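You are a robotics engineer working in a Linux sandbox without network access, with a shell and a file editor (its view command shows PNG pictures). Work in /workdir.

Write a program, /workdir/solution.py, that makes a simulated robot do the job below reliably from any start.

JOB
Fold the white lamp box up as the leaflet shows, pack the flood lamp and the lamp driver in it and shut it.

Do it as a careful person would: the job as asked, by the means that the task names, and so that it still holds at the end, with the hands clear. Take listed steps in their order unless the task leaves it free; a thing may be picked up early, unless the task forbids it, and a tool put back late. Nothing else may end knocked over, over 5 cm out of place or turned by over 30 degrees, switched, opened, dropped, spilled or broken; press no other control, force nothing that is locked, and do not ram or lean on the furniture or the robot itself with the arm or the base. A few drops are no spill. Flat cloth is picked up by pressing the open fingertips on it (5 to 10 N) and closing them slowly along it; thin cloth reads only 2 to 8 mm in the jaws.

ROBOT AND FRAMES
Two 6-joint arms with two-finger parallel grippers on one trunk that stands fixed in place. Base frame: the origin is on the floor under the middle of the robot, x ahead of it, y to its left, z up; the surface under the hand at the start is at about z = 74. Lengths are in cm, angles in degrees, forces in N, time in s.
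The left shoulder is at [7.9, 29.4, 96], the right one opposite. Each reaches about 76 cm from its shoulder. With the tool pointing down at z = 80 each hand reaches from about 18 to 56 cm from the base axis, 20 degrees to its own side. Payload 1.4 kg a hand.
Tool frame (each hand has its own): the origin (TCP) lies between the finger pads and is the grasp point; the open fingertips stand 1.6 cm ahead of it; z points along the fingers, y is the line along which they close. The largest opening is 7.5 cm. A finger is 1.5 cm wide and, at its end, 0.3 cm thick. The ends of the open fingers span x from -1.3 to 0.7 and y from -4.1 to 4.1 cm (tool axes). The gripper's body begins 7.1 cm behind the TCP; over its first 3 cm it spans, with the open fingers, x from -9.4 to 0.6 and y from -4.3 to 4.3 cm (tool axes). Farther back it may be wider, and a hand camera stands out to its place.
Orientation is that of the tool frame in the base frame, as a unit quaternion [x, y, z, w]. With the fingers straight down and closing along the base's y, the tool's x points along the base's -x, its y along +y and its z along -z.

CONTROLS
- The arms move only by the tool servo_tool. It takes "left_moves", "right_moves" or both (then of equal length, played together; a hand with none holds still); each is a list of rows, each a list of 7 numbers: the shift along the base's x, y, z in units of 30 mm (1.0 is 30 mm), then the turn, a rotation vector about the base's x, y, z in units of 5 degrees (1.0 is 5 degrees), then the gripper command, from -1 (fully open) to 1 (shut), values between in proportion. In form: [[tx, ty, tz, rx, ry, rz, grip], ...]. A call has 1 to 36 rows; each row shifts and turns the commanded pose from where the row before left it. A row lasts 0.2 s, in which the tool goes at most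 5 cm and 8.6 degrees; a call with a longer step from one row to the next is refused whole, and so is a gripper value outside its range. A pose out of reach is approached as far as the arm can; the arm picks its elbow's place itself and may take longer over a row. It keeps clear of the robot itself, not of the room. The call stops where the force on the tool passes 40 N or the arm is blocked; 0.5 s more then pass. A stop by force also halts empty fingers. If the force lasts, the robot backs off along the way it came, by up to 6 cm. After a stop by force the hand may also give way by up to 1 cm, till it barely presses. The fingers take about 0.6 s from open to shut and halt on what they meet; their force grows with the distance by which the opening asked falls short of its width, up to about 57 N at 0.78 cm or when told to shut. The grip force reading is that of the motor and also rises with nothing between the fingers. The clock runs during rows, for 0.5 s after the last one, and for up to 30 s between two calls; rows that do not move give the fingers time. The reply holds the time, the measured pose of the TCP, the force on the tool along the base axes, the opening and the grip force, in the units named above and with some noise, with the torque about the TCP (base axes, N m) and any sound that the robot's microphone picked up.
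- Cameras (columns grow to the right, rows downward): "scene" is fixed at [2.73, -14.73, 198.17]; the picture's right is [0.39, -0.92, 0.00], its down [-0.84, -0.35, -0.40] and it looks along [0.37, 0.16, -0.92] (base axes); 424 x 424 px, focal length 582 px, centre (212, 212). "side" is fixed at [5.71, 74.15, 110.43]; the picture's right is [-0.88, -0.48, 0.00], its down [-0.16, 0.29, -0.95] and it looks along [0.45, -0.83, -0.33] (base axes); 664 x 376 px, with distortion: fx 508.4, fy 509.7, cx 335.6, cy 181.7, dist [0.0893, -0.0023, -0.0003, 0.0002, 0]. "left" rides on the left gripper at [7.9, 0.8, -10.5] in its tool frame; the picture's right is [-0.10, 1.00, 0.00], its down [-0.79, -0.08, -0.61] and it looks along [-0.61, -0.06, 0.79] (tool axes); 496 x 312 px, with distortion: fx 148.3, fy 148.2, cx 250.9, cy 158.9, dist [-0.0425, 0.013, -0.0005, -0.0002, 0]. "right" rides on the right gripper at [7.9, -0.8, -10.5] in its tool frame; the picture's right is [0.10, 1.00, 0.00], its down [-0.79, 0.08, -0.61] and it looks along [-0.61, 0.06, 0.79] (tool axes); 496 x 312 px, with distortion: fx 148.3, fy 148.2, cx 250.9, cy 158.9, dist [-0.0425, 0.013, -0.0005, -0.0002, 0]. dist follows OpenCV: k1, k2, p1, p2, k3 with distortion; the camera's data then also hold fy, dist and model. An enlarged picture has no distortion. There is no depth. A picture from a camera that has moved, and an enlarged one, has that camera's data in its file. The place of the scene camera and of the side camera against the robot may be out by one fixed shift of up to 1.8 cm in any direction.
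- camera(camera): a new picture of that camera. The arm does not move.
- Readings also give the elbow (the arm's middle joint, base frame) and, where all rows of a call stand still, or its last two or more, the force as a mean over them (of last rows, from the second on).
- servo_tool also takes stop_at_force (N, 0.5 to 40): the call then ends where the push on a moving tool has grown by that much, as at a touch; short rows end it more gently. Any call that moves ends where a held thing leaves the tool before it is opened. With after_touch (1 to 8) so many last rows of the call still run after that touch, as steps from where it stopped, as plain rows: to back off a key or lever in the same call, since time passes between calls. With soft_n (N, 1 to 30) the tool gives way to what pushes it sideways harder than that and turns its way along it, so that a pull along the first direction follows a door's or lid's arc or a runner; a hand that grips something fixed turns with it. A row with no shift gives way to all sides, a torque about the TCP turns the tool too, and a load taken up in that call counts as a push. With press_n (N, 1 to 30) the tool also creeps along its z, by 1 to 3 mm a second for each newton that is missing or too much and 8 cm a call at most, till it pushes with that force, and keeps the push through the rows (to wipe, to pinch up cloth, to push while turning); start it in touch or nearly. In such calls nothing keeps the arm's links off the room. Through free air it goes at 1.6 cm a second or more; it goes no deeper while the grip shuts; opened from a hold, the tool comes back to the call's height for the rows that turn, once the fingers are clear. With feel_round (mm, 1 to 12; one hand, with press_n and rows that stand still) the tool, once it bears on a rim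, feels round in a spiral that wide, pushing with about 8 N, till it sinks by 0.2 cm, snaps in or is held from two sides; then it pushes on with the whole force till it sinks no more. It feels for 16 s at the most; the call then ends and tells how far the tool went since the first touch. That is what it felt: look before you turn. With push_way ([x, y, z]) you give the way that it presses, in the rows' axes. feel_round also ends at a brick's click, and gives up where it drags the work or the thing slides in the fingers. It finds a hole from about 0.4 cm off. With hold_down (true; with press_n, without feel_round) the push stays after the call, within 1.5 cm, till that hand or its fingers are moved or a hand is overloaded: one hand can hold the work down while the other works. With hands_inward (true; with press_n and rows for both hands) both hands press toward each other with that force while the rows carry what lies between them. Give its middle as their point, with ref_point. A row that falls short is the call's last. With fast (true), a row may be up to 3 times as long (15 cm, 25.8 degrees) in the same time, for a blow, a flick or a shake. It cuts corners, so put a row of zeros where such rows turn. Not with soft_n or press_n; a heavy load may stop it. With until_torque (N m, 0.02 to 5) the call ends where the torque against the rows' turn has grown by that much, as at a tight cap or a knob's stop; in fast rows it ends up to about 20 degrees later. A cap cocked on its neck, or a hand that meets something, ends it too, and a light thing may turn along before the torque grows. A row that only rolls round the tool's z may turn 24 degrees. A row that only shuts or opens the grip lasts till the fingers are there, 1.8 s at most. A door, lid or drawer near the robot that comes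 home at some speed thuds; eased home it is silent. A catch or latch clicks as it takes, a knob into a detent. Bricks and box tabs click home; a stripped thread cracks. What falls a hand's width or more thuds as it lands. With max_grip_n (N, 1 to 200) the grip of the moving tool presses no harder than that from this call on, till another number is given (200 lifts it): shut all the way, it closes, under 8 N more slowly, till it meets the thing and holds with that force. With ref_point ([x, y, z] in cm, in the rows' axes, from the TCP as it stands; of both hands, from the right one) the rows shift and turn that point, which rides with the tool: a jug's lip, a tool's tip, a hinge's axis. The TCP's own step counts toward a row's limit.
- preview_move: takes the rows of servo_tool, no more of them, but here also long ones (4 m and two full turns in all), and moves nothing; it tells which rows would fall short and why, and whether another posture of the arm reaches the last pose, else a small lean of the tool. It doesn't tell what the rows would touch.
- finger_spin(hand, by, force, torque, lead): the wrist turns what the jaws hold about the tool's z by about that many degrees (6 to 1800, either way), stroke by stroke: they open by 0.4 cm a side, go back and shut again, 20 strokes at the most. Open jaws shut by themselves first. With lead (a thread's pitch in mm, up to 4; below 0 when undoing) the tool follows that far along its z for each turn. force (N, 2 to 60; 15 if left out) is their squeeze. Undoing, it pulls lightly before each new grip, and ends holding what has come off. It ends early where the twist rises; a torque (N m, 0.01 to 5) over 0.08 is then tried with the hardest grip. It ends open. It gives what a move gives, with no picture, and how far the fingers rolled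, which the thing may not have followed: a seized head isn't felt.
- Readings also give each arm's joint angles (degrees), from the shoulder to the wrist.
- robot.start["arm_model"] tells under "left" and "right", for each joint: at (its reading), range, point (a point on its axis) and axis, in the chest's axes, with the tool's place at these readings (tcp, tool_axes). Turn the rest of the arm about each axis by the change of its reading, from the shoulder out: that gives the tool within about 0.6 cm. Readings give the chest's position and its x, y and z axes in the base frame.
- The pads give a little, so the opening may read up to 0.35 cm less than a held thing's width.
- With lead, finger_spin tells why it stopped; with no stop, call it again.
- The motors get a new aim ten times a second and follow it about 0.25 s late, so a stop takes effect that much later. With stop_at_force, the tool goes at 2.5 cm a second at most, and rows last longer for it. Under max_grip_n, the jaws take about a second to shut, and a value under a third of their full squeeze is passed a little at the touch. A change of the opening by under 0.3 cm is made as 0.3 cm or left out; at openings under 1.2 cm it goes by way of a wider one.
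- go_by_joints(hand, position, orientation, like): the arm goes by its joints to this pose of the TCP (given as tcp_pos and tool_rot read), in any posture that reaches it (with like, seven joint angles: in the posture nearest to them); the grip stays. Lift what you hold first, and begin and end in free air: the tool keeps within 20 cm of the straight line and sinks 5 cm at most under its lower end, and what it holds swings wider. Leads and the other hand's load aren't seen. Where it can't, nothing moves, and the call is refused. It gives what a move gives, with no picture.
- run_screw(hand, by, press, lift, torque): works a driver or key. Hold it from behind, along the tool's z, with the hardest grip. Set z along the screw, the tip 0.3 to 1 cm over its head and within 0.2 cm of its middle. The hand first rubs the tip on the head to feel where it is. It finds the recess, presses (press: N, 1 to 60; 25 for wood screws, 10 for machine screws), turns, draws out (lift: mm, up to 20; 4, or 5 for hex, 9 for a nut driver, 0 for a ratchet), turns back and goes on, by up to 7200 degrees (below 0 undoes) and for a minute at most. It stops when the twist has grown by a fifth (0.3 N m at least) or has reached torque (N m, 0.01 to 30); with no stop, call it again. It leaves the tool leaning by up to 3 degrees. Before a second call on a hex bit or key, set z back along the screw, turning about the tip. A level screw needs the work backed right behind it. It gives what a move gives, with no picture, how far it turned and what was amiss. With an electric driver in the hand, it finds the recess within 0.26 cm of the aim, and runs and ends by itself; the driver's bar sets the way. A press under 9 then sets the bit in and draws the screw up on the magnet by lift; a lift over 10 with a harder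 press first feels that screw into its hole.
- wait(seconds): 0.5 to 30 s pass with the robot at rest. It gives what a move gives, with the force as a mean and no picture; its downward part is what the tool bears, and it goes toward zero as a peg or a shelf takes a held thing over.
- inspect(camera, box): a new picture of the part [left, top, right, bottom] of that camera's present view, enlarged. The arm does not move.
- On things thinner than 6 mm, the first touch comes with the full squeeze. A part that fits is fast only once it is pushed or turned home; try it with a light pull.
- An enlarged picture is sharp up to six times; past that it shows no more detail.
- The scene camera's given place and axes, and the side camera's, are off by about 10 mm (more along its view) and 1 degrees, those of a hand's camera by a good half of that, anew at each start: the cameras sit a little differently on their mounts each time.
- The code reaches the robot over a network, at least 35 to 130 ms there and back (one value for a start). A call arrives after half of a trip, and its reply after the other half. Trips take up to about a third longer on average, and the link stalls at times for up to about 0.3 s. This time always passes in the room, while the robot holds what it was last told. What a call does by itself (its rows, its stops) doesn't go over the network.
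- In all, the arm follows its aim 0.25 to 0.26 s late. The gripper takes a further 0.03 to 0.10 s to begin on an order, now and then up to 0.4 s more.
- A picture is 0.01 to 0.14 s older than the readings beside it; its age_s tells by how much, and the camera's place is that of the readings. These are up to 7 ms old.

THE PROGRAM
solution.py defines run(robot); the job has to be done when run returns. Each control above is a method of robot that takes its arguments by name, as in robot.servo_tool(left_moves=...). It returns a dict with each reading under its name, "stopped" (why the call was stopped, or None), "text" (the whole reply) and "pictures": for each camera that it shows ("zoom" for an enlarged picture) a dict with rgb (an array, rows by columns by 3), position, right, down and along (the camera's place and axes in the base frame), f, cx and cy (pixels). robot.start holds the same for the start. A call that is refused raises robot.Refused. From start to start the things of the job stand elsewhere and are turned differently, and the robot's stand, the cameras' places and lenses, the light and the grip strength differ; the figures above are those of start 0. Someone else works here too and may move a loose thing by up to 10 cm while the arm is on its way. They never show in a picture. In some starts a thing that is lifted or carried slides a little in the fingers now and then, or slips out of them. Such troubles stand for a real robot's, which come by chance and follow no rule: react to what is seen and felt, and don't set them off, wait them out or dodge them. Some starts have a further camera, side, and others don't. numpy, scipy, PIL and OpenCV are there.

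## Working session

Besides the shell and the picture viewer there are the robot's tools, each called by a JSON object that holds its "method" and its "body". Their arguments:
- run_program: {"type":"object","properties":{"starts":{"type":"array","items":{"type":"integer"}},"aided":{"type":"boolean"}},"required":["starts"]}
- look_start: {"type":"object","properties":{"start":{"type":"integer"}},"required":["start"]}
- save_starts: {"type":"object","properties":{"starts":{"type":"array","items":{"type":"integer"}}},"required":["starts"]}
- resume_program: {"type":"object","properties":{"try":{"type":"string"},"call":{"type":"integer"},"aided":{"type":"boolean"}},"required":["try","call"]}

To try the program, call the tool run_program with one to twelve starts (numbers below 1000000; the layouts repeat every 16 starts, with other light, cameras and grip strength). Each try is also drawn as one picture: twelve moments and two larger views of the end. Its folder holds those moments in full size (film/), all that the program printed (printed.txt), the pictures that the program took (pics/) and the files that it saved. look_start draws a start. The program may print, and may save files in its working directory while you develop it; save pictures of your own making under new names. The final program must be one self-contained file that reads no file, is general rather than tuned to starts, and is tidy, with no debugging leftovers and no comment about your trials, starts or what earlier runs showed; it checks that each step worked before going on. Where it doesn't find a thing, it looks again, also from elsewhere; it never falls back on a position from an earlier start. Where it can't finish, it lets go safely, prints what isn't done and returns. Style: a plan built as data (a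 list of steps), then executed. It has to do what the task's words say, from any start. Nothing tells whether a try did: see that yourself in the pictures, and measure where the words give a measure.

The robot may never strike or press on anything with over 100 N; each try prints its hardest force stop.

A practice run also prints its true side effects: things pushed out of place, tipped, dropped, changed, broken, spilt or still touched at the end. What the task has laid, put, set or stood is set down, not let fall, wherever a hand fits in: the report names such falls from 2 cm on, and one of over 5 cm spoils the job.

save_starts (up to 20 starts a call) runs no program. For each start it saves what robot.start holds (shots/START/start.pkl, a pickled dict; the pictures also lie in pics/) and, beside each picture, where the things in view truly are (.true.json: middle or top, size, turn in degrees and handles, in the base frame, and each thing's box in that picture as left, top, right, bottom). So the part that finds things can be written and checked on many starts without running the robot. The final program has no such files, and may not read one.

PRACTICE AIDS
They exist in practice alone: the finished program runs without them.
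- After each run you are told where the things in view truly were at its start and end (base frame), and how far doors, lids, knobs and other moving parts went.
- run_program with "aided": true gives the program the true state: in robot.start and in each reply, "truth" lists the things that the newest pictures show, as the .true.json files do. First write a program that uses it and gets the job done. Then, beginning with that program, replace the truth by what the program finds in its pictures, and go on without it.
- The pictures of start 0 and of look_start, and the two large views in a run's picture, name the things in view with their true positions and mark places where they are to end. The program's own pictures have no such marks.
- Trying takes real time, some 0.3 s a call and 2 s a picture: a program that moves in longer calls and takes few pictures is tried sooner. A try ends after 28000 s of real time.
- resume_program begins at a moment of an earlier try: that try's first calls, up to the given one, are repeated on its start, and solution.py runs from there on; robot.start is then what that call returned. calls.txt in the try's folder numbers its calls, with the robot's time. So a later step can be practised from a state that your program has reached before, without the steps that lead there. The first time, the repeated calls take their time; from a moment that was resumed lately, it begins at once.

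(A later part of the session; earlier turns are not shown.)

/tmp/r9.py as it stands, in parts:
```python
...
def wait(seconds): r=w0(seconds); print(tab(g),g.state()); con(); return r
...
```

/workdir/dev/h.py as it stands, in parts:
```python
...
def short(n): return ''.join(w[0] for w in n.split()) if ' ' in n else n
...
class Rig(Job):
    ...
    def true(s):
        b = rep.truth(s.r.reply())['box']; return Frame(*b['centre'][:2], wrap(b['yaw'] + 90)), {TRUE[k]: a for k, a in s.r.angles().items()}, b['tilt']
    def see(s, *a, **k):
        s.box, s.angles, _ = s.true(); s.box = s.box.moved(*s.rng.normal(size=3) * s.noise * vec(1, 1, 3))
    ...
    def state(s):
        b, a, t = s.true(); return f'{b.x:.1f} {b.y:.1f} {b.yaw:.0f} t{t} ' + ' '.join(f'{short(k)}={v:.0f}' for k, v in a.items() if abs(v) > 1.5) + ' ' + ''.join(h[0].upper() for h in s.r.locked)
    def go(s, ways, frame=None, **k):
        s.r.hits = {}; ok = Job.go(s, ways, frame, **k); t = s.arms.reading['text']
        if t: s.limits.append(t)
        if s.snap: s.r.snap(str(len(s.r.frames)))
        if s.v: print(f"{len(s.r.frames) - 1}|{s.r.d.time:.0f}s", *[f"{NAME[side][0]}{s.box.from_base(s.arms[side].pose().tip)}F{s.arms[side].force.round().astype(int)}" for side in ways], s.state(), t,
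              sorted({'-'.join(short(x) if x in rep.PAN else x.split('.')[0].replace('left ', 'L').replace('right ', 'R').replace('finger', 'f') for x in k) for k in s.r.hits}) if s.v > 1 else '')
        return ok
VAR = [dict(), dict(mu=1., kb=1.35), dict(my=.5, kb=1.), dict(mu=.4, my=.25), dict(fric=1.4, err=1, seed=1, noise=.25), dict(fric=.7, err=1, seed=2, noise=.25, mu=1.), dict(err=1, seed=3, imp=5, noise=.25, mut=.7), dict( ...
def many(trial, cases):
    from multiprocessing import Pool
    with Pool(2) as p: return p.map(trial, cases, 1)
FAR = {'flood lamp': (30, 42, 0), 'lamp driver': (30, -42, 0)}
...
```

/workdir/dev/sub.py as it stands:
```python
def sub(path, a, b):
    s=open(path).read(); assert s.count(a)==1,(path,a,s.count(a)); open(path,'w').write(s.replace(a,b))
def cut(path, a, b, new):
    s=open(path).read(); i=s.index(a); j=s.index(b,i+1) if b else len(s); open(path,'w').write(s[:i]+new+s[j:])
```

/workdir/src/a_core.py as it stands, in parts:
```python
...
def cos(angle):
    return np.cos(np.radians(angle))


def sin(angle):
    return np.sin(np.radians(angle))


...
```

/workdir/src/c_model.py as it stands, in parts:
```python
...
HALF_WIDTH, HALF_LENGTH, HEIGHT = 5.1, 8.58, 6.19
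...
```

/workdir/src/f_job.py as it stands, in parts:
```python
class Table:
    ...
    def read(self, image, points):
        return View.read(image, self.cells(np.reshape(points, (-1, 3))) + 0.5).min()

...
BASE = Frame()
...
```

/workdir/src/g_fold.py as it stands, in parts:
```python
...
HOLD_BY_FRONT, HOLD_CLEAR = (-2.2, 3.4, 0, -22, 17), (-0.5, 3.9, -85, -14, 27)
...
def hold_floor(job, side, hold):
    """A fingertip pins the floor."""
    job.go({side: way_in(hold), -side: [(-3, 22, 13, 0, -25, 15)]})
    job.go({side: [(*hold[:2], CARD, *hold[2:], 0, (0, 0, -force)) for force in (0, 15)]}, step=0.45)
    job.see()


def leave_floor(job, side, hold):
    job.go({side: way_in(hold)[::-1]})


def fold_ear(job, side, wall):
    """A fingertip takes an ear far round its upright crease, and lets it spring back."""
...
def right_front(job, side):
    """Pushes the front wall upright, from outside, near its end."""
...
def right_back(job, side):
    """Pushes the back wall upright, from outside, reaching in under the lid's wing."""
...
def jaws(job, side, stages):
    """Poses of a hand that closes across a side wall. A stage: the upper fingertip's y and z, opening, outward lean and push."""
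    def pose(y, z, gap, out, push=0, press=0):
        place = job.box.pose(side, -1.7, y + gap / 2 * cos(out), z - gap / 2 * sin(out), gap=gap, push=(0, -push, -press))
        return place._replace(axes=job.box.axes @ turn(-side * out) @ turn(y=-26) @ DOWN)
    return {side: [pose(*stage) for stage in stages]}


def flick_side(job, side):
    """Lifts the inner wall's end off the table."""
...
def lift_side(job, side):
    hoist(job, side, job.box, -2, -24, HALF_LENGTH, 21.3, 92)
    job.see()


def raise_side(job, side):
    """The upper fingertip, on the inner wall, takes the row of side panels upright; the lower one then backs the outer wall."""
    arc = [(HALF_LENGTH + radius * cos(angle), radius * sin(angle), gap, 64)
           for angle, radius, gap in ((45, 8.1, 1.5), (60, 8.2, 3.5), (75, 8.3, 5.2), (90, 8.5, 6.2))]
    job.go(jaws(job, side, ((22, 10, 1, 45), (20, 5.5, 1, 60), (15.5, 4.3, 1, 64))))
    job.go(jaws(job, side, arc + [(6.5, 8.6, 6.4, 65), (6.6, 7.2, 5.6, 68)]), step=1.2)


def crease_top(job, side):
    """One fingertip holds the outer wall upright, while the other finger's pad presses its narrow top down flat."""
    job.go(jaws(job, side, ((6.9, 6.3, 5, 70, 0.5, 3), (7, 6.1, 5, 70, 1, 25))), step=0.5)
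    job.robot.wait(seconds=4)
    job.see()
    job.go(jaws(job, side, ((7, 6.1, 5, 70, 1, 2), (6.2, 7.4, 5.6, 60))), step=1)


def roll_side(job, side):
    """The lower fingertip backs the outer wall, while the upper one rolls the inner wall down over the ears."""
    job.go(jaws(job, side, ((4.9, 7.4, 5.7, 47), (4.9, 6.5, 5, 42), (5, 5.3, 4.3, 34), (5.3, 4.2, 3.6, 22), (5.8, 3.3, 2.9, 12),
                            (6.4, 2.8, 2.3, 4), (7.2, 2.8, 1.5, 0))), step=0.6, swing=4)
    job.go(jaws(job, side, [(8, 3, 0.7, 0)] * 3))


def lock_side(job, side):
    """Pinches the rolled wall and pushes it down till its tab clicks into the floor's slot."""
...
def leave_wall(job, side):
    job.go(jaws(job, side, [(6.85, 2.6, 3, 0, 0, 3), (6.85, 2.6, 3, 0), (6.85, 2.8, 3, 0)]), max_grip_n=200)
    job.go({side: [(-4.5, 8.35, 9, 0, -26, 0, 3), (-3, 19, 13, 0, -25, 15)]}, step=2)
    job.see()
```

```bash
cd /workdir && python - <<'EOF'
exec(open('/workdir/dev/sub.py').read())
cut('src/g_fold.py','def raise_side','def roll_side','''def crease_top(job, side):
    """The shut fingers take the row of side panels upright by the inner wall, and then iron its narrow top flat."""
    arc = [(HALF_LENGTH + radius * cos(angle), radius * sin(angle), 0, 65) for angle, radius in ((45, 8.1), (60, 8.2), (75, 8.3), (90, 8.5))]
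    job.go(jaws(job, side, ((22, 10, 0, 45), (20, 5.5, 0, 60), (15.5, 4.3, 0, 64))))
    job.go(jaws(job, side, arc + [(6.9, 8.2, 0, 65), (6.6, 7, 0, 65)]), step=1.2)
    job.go(jaws(job, side, ((6.6, 6.4, 0, 65, 2, 3), (6.6, 6.1, 0, 65, 6, 21))), step=0.5)
    job.robot.wait(seconds=4)
    job.see()
    job.go(jaws(job, side, ((6.6, 6.1, 0, 65, 1, 2), (7.6, 7.6, 0, 65), (11, 9, 0, 65))), step=1.5)


''')
sub('src/g_fold.py','''    job.go(jaws(job, side, ((4.9, 7.4''','''    job.go(jaws(job, side, ((12, 9.5, 6, 62), (9, 8.4, 6, 62), (6.2, 7.4, 5.6, 60))), step=1.5)
    job.go(jaws(job, side, ((4.9, 7.4''')
EOF
cat > /tmp/r7.py <<'EOF'
exec(open('/workdir/dev/h.py').read())
A={'front':90,'back':90,'lid':1,'left front ear':-13,'right front ear':-13,'left back ear':-16,'right back ear':-16}
L,R=1,-1
def trial(P,v=0):
    g=Rig(v,yaw=0,x=40.5,y=0,snap=0,angles=A,**{**P,**FAR,'rev':35}); g.r.VIEW=dict(az=200,el=25,at=(0,0,6),half=22); g.v=0; g.go({1:[(32,22,12)],-1:[(32,22,12)]},BASE); out=[]
    g.r.top[:2]=np.radians(172); g.r.ref[:2]=np.radians(86)
    def S(*k): out.append(' '.join(f'{short(n)}={g.true()[1][n]:.0f}' for n in k)+' |')
    hold_floor(g,R,HOLD_BY_FRONT); fold_ear(g,L,'back'); fold_ear(g,L,'front'); leave_floor(g,R,HOLD_BY_FRONT); g.go({R: [(-3, 21, 16, 0, -25, 25)]})
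    hold_floor(g,L,HOLD_BY_FRONT); fold_ear(g,R,'back'); fold_ear(g,R,'front'); leave_floor(g,L,HOLD_BY_FRONT); S('front','back','left front ear','left back ear','right front ear','right back ear')
    g.v=v; hold_floor(g,L,HOLD_CLEAR); right_front(g,R); right_back(g,R); S('front','back'); flick_side(g,R)
    lift_side(g,R); crease_top(g,R); S('back'); roll_side(g,R); lock_side(g,R); S('right outer','right top','right inner')
    leave_floor(g, L, HOLD_CLEAR); g.go({L: [(-3, 21, 16, 0, -25, 25), (-2.5, 24, 7)]})
    flick_side(g, L); lift_side(g, L); crease_top(g, L); roll_side(g, L);  lock_side(g, L); leave_wall(g, R); leave_wall(g, L)
    return g if v else (*out,g.state(),round(g.r.d.time),g.limits and [t for t in g.limits if 'LIM' in t][:1])
if len(sys.argv)>1:
    for r in many(trial,VAR): print(*r)
else: g=trial({},2)
EOF
time python /tmp/r7.py all
```

```text
front=75 back=58 lfe=101 lbe=106 rfe=101 rbe=87 | front=90 back=90 | back=90 | ro=90 rt=95 ri=86 | 39.3 8.8 -6 t19 front=82 back=83 lfe=90 lbe=90 lo=91 lt=43 li=137 lw=90 rfe=90 rbe=89 ro=89 rt=80 ri=99 R 195 []
front=75 back=55 lfe=100 lbe=94 rfe=101 rbe=87 | front=90 back=90 | back=90 | ro=90 rt=95 ri=86 | 39.7 -0.6 -0 t0 front=89 back=90 lfe=90 lbe=90 lo=90 lt=86 li=94 lw=2 rfe=90 rbe=89 ro=90 rt=83 ri=97 RL 194 []
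front=75 back=67 lfe=101 lbe=97 rfe=99 rbe=90 | front=90 back=90 | back=90 | ro=90 rt=96 ri=85 | 40.0 -0.5 -0 t0 front=88 back=90 lfe=90 lbe=90 lo=90 lt=93 li=86 lw=2 rfe=90 rbe=89 ro=90 rt=92 ri=87 RL 192 []
front=75 back=39 lfe=100 lbe=105 rfe=102 rbe=85 | front=90 back=90 | back=89 | ro=90 rt=95 ri=85 | 39.9 -0.5 -0 t0 front=85 back=89 lfe=90 lbe=90 lo=90 lt=87 li=93 rfe=90 rbe=89 ro=90 rt=84 ri=95 RL 194 []
front=75 back=61 lfe=98 lbe=45 rfe=103 rbe=88 | front=90 back=90 | back=86 | ro=90 rt=95 ri=86 | 39.4 -1.0 -6 t0 front=88 back=84 lfe=86 lbe=45 lt=10 li=64 rfe=89 rbe=86 ro=50 rt=52 ri=60 rw=5 R 195 []
front=75 back=37 lfe=95 lbe=96 rfe=101 rbe=85 | front=90 back=90 | back=89 | ro=90 rt=95 ri=85 | 39.9 -0.4 -2 t0 front=90 back=82 lid=-2 lfe=89 lbe=90 lo=90 lt=73 li=105 lw=35 rfe=90 rbe=90 ro=90 rt=73 ri=105 R 194 []
front=75 back=47 lfe=99 lbe=100 rfe=101 rbe=86 | front=88 back=90 | back=89 | ro=89 rt=90 ri=90 | 38.2 7.2 -6 t21 front=80 back=82 lfe=90 lbe=90 lo=91 lt=30 li=150 lw=96 rfe=88 rbe=85 ro=45 rt=50 ri=59 R 194 ['LIMIT right [ 37.  36. 123.  23. 101.  35.] wrist [ 31. -11.  89.] cam [ 18. -12.  84.]heard: click']
front=75 back=54 lfe=86 lbe=106 rfe=90 rbe=86 | front=86 back=90 | back=90 | ro=90 rt=86 ri=95 | 40.3 -1.0 -6 t0 front=83 back=84 lid=-2 lfe=90 lbe=90 lo=90 lt=85 li=94 lw=97 rfe=86 rbe=86 ro=50 rt=51 ri=61 RL 195 ['LIMIT right [ 38.  36. 123.  23. 102.  36.] wrist [ 31. -11.  89.] cam [ 18. -12.  84.]']
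real	1m42.662s
user	3m16.595s
sys	0m0.109s
```

```bash
cd /workdir && ls && wc -l src/*.py dev/*.py | tail -80
```

```text
dev
pics
runs
shots
solution.py
src
start0
    91 src/a_core.py
   142 src/b_arms.py
    85 src/c_model.py
   118 src/d_view.py
    43 src/d_witems.py
   115 src/e_eyes.py
   196 src/f_job.py
   238 src/g_fold.py
    21 dev/base.py
     6 dev/build.py
    22 dev/clr.py
    66 dev/ctl.py
    34 dev/e1.py
    21 dev/e10.py
    12 dev/e11.py
    25 dev/e12.py
    31 dev/e13.py
    33 dev/e14.py
    31 dev/e15.py
     6 dev/e16.py
    12 dev/e17.py
     7 dev/e18.py
    18 dev/e19.py
    18 dev/e2.py
    16 dev/e20.py
    12 dev/e21.py
    11 dev/e22.py
     8 dev/e23.py
    16 dev/e24.py
    11 dev/e25.py
    11 dev/e26.py
    11 dev/e27.py
     5 dev/e28.py
     9 dev/e29.py
    25 dev/e3.py
    13 dev/e4.py
    23 dev/e5.py
    27 dev/e6.py
    26 dev/e7.py
    26 dev/e8.py
    25 dev/e9.py
    41 dev/h.py
    22 dev/kin.py
    12 dev/lg.py
    15 dev/mont.py
    44 dev/pnp.py
   160 dev/rep.py
     4 dev/sub.py
    89 dev/tools.py
    25 dev/top.py
    12 dev/vw.py
  2090 total
```

```bash
cd /workdir && cat src/a_core.py src/b_arms.py src/c_model.py
```

```text
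"""Fold a roll-end mailer box, pack the flood lamp and the lamp driver in it and shut it.

Lengths are in cm and angles in degrees. The box frame has its origin under the middle of the box's
floor, x toward the lid, y toward the left side wall and z up. Hand poses are written for the left
hand and are mirrored for the right one.
"""
import re
from typing import NamedTuple

import cv2
import numpy as np
from scipy.optimize import least_squares
from scipy.spatial.transform import Rotation

TABLE = 74.0
LEFT, RIGHT = 1, -1
NAME = {LEFT: 'left', RIGHT: 'right'}
DOWN = np.diag([-1.0, 1.0, -1.0])
TIP = np.array([0.05, 0.0, 1.6])
WIDEST = 7.5


class Trouble(Exception):
    """A step cannot be done."""


def vec(*values):
    return np.array(values, float)


def turn(x=0.0, y=0.0, z=0.0):
    """The rotation matrix of a rotation vector in degrees."""
    return Rotation.from_rotvec([x, y, z], degrees=True).as_matrix()


def turn_of(matrix):
    return Rotation.from_matrix(matrix).as_rotvec(degrees=True)


def cos(angle):
    return np.cos(np.radians(angle))


def sin(angle):
    return np.sin(np.radians(angle))


def wrap(angle, period=360.0):
    return (angle + period / 2) % period - period / 2


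def corners(xs, ys, zs):
    return np.array([(x, y, z) for x in xs for y in ys for z in zs], float)


class Pose(NamedTuple):
    """Where the fingertips are, how the hand is turned and opened, and the force with which it pushes."""
    tip: np.ndarray
    axes: np.ndarray
    gap: float = 0.0
    push: np.ndarray = np.zeros(3)

    def toward(self, other, share):
        axes = turn(*turn_of(other.axes @ self.axes.T) * share) @ self.axes
        return Pose(self.tip + (other.tip - self.tip) * share, axes, self.gap + (other.gap - self.gap) * share,
                    self.push + (other.push - self.push) * share)


class Frame:
    """A place and a heading on the table."""

    def __init__(self, x=0.0, y=0.0, yaw=0.0):
        self.x, self.y, self.yaw = float(x), float(y), float(yaw)
        self.origin, self.axes = vec(x, y, TABLE), turn(z=yaw)

    def to_base(self, points):
        return np.asarray(points, float) @ self.axes.T + self.origin

    def from_base(self, points):
        return (np.asarray(points, float) - self.origin) @ self.axes

    def moved(self, x, y, yaw=0.0):
        """The frame that lies at this place and heading within this one."""
        return Frame(*self.to_base([x, y, 0])[:2], self.yaw + yaw)

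    def pose(self, side, x, y, z, yaw=0.0, ahead=0.0, out=0.0, gap=0.0, push=(0, 0, 0)):
        """Fingertips at (x, y, z); the hand is turned by yaw and then leans ahead (+x) and out (+y)."""
        axes = self.axes @ turn(-side * out, ahead) @ turn(z=side * yaw) @ DOWN
        return Pose(self.to_base([x, side * y, z]), axes, gap, self.axes @ (vec(1, side, 1) * push))


FLANGE = np.array([4.36, 0.0, 16.64])
CAMERA_END = np.array([8.8, 0.0, -12.7])
UPPER_ARM, FOREARM, WRIST_LINK, FOREARM_BEND = 26.4, 25.22, 7.4, 13.76
JOINT_RANGE = np.array([[-148, 173], [-88, 118], [2, 175], [-88, 88], [2, 178], [-118, 118]])
STIFFNESS = np.array([80.0, 80.0, 80.0, 10.0, 10.0, 10.0])
FRICTION = np.array([0.15, 0.8, 0.6, 1.1, 0.9, 1.0])
SOFTNESS = np.array([0.2, 0.2, 0.13])


def forward(side, joints):
    """The tool's place and axes for six joint angles, and a point on and the way of each joint's axis."""
    swing = turn(z=-side * joints[0])
    base = vec(6, 30 * side, 96)
    shoulder = base + swing @ vec(2, 0, 0)
    elbow = shoulder + swing @ turn(y=joints[1])[:, 2] * UPPER_ARM
    cuff = elbow + swing @ turn(y=joints[1] + joints[2] - FOREARM_BEND)[:, 2] * FOREARM
    link = swing @ turn(y=sum(joints[1:4]))
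    wrist = cuff + link[:, 2] * WRIST_LINK
    axes = link @ turn(x=side * (90 - joints[4])) @ turn(z=-side * joints[5])
    ways = [vec(0, 0, -side), swing[:, 1], swing[:, 1], swing[:, 1], -side * link[:, 0], -side * axes[:, 2]]
    return wrist + axes @ FLANGE, axes, np.array([base, shoulder, elbow, cuff, wrist, wrist]), np.array(ways)


def inverse(side, place, axes):
    """The joint angles for a tool pose, and the margin in degrees by which the arm reaches it."""
    wrist = place - axes @ FLANGE - vec(6, 30 * side, 96)
    bearing = np.degrees(np.arctan2(wrist[1], wrist[0]))
    pitch, roll, spin = Rotation.from_matrix(turn(z=-bearing) @ axes).as_euler('YXZ', degrees=True)
    pitch %= 360
    far, high = np.hypot(*wrist[:2]) - 2 - WRIST_LINK * sin(pitch), wrist[2] - WRIST_LINK * cos(pitch)
    span = np.hypot(far, high)
    bend = np.degrees(np.arccos(np.clip((span ** 2 - UPPER_ARM ** 2 - FOREARM ** 2) / (2 * UPPER_ARM * FOREARM), -1, 1)))
    shoulder = np.degrees(np.arctan2(far, high) - np.arctan2(FOREARM * sin(bend), UPPER_ARM + FOREARM * cos(bend)))
    elbow = bend + FOREARM_BEND
    joints = vec(-side * bearing, shoulder, elbow, pitch - shoulder - elbow, 90 - side * roll, -side * spin)
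    margin = min(np.min(joints - JOINT_RANGE[:, 0]), np.min(JOINT_RANGE[:, 1] - joints), 4 * (UPPER_ARM + FOREARM - span))
    return joints, margin


class Arm:
    """One soft arm. It turns a wanted pose into a command that allows for joint errors, friction and load."""

    def __init__(self, side, reading):
        self.side, self.name = side, NAME[side]
        self.errors = np.zeros(6)
        self.note(reading)
        self.aim = self.pose()
        self.rest()

    def note(self, reading):
        self.place = vec(*reading[self.name + '_tcp_pos'])
        self.axes = Rotation.from_quat(reading[self.name + '_tool_rot']).as_matrix()
        self.joints = inverse(self.side, self.place, self.axes)[0]
        self.gap, self.force = reading[self.name + '_finger_gap'], vec(*reading[self.name + '_wrist_force'])

    def pose(self):
        place, axes = forward(self.side, self.joints + self.errors)[:2]
        return Pose(place + axes @ TIP, axes, self.gap)

    def rest(self):
        """After a stop the robot's command is the measured pose."""
        self.aim = self.pose()._replace(gap=self.aim.gap)
        self.command, self.wanted, self.lead = (self.place, self.axes), self.joints, np.zeros(6)

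    def fall_short(self):
        """After a row that was out of reach the command has fallen short as far as the hand has."""
        self.wanted = self.joints + self.wanted - self.joints_for(self.aim)[0]
        self.aim = self.pose()._replace(gap=self.aim.gap, push=self.aim.push)
        self.command = forward(self.side, self.wanted + self.lead)[:2]

    def correct(self, errors):
        """Takes over new joint errors, without moving."""
        place, axes = forward(self.side, self.joints_for(self.aim)[0] + errors)[:2]
        self.errors, self.aim = errors, self.aim._replace(tip=place + axes @ TIP, axes=axes)

    def joints_for(self, pose):
        joints, margin = inverse(self.side, pose.tip - pose.axes @ TIP, pose.axes)
        return joints - self.errors, margin

    def allows(self, pose):
        """Whether the arm reaches this pose with its wrist and its camera clear of the trunk and of its own upper arm."""
        joints, margin = self.joints_for(pose)
        place, axes, points, _ = forward(self.side, joints + self.give(joints, pose.push))
        camera, upper_arm = place + axes @ CAMERA_END, np.linspace(points[0], points[2], 8)
        return margin > 4 and points[4, 0] > 22.5 and (camera[0] > 18.5 or camera[2] > 89.5) \
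            and np.linalg.norm(upper_arm - camera, axis=1).min() > 8

    def give(self, joints, push):
        """How far the joints give way when the fingertips push with this force."""
        place, axes, points, ways = forward(self.side, joints)
        return np.degrees(np.cross(ways, place + axes @ TIP - points) @ push / 100 / STIFFNESS)

    def row(self, pose):
        joints = self.joints_for(pose)[0]
        wanted = joints + self.give(joints, pose.push)
        self.lead = np.clip(self.lead + 4 * (wanted - self.wanted), -FRICTION, FRICTION)
        place, axes = forward(self.side, wanted + self.lead)[:2]
        shift, rotation = place - self.command[0], turn_of(axes @ self.command[1].T)
        self.aim, self.wanted, self.command = pose, wanted, (place, axes)
        return [float(v) for v in (*shift / 3, *rotation / 5, np.clip(1 - 2 * pose.gap / WIDEST, -1, 1))]


class Arms(dict):
    """Both arms, by side."""

    def __init__(self, robot):
        super().__init__({side: Arm(side, robot.start) for side in NAME})
        self.robot, self.reading = robot, robot.start

    def move(self, ways, step=3.5, swing=7.0, carrying=False, **options):
        """ways: for each side a list of poses. The hands pass their n-th poses together.

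        Card that slides out from between the fingers ends the move only if something is being carried.
        """
        paths = {side: [self[side].aim] for side in ways}
        for k in range(max(map(len, ways.values()))):
            legs = {side: (paths[side][-1], way[min(k, len(way) - 1)]) for side, way in ways.items()}
            count = int(np.ceil(max(max(np.linalg.norm(b.tip - a.tip + (b.push - a.push) * SOFTNESS) / step,
                                        np.linalg.norm(turn_of(b.axes @ a.axes.T)) / swing, 0.1) for a, b in legs.values())))
            for side, (a, b) in legs.items():
                paths[side] += [a.toward(b, n / count) for n in range(1, count + 1)]
        first = 1
        while first < len(next(iter(paths.values()))):
            rows = {NAME[side] + '_moves': [self[side].row(pose) for pose in path[first:first + 36]] for side, path in paths.items()}
            every = np.array(sum(rows.values(), []))
            long_rows = np.linalg.norm(every[:, :3], axis=1).max() > 1.65 or np.linalg.norm(every[:, 3:6], axis=1).max() > 1.7
            self.reading = self.robot.servo_tool(**rows, **options, **({'fast': True} if long_rows else {}))
            for arm in self.values():
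                arm.note(self.reading)
            if not self.reading['stopped']:
                for side in ways:
                    if f'{NAME[side]} hand out of reach' in self.reading['text']:
                        self[side].fall_short()
                first += 36
                continue
            for side in ways:
                self[side].rest()
            slipped = re.search(r'row (\d+).*left the tool', self.reading['text'])
            if carrying or not slipped:
                return False
            first += int(slipped[1])
        return True
CARD = 0.2
HALF_WIDTH, HALF_LENGTH, HEIGHT = 5.1, 8.58, 6.19
EAR_HINGE, WING_HINGE, LID_DEPTH = 8.35, 7.75, 9.93


def mirrored(points, sx=1, sy=1):
    return [(sx * x, sy * y) for x, y in points]


def symmetric(half):
    return half + mirrored(half[::-1], sy=-1)


def cut_pattern():
    """The flat blank: for each panel its parent, a point on its crease, its outward way and its outline."""
    ear = [(5.3, 8.35), (5.3, 12.5), (5.7, 12.93), (9.6, 12.93), (11.05, 10.45), (11.15, 8.35)]
    wing = [(11.5, 7.75), (11.8, 9.2), (12.6, 10.5), (14.1, 12.1), (15.8, 12.98), (19.05, 12.98), (20.9, 7.75)]
    corner = [(24.55 + 2.3 * sin(a), 5.03 + 2.3 * cos(a)) for a in (0, 30, 60, 90)]
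    notch = [(-11.27, 1.05), (-10.53, 0.74), (-10.22, 0.0)]
    panels = {
        'floor': (None, None, None, symmetric([(-5.1, 8.58), (5.1, 8.58)])),
        'back': ('floor', (5.1, 0), (1, 0), symmetric([(5.1, 8.35), (11.3, 8.35)])),
        'front': ('floor', (-5.1, 0), (-1, 0), symmetric([(-5.1, 8.35), (-11.27, 8.35)] + notch)),
        'lid': ('back', (11.3, 0), (1, 0), symmetric([(11.3, 7.75), (21.23, 7.75)])),
        'tuck': ('lid', (21.23, 0), (1, 0), symmetric([(21.23, 7.33)] + corner))}
    for side, name in NAME.items():
        for part, parent, crease, outline in (
                ('front ear', 'front', 8.35, mirrored(ear, sx=-1)),
                ('back ear', 'back', 8.35, ear),
                ('wing', 'lid', 7.75, wing),
                ('outer', 'floor', 8.58, [(5.2, 8.58), (5.2, 14.77), (-5.2, 14.77), (-5.2, 8.58)]),
                ('top', name + ' outer', 14.77, [(4.9, 14.77), (4.9, 15.26), (-4.9, 15.26), (-4.9, 14.77)]),
                ('inner', name + ' top', 15.26, [(4.9, 15.26), (4.65, 21.15), (-4.65, 21.15), (-4.9, 15.26)])):
            panels[f'{name} {part}'] = (parent, (0, side * crease), (0, side), mirrored(outline, sy=side))
    return panels


PANELS = cut_pattern()


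def folded(angles):
    """For each panel, the turn and the shift that take it from the flat blank to its place in the box frame."""
    places = {'floor': (np.eye(3), np.zeros(3))}
    for name, (parent, point, way, _) in list(PANELS.items())[1:]:
        point, fold = vec(*point, CARD / 2), turn(way[1] * angles[name], -way[0] * angles[name])
        axes, shift = places[parent]
        places[name] = axes @ fold, axes @ (point - fold @ point) + shift
    return places


def on_panel(angles, name, point):
    """Where a point given in the flat blank has got to."""
    axes, shift = folded(angles)[name]
    return np.asarray(point, float) @ axes.T + shift


def rim(name, spacing):
    """Points along a panel's outline in the flat blank, with the outward direction at each."""
    outline = np.array(PANELS[name][3], float)
    sense = np.sign(cv2.contourArea(outline.astype(np.float32), True))
    points, ways = [], []
    for a, b in zip(outline, np.roll(outline, -1, axis=0)):
        length = np.linalg.norm(b - a)
        count = int(round(length / spacing))
        points += [(*(a + (b - a) * (k + 0.5) / count), CARD / 2) for k in range(count)]
        ways += [(sense * (b[1] - a[1]) / max(length, 1e-6), sense * (a[0] - b[0]) / max(length, 1e-6), 0)] * count
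    return np.reshape(points, (-1, 3)), np.reshape(ways, (-1, 3))


def on_blank(points, margin=0.0):
    """Which of these points of the box frame lie on the flat blank, or within margin of it."""
    outlines = [np.float32(panel[3]) for panel in PANELS.values()]
    return np.array([max(cv2.pointPolygonTest(o, (float(p[0]), float(p[1])), True) for o in outlines) >= -margin for p in points])


def blank_outline():
    points, ways = map(np.vstack, zip(*(rim(name, 0.35) for name in PANELS)))
    free = ~on_blank(points + 0.6 * ways, 0.4)
    return points[free], ways[free]


OUTLINE, OUTWARD = blank_outline()
MIDDLE = np.array([5.0, 0.0, 0.0])
```

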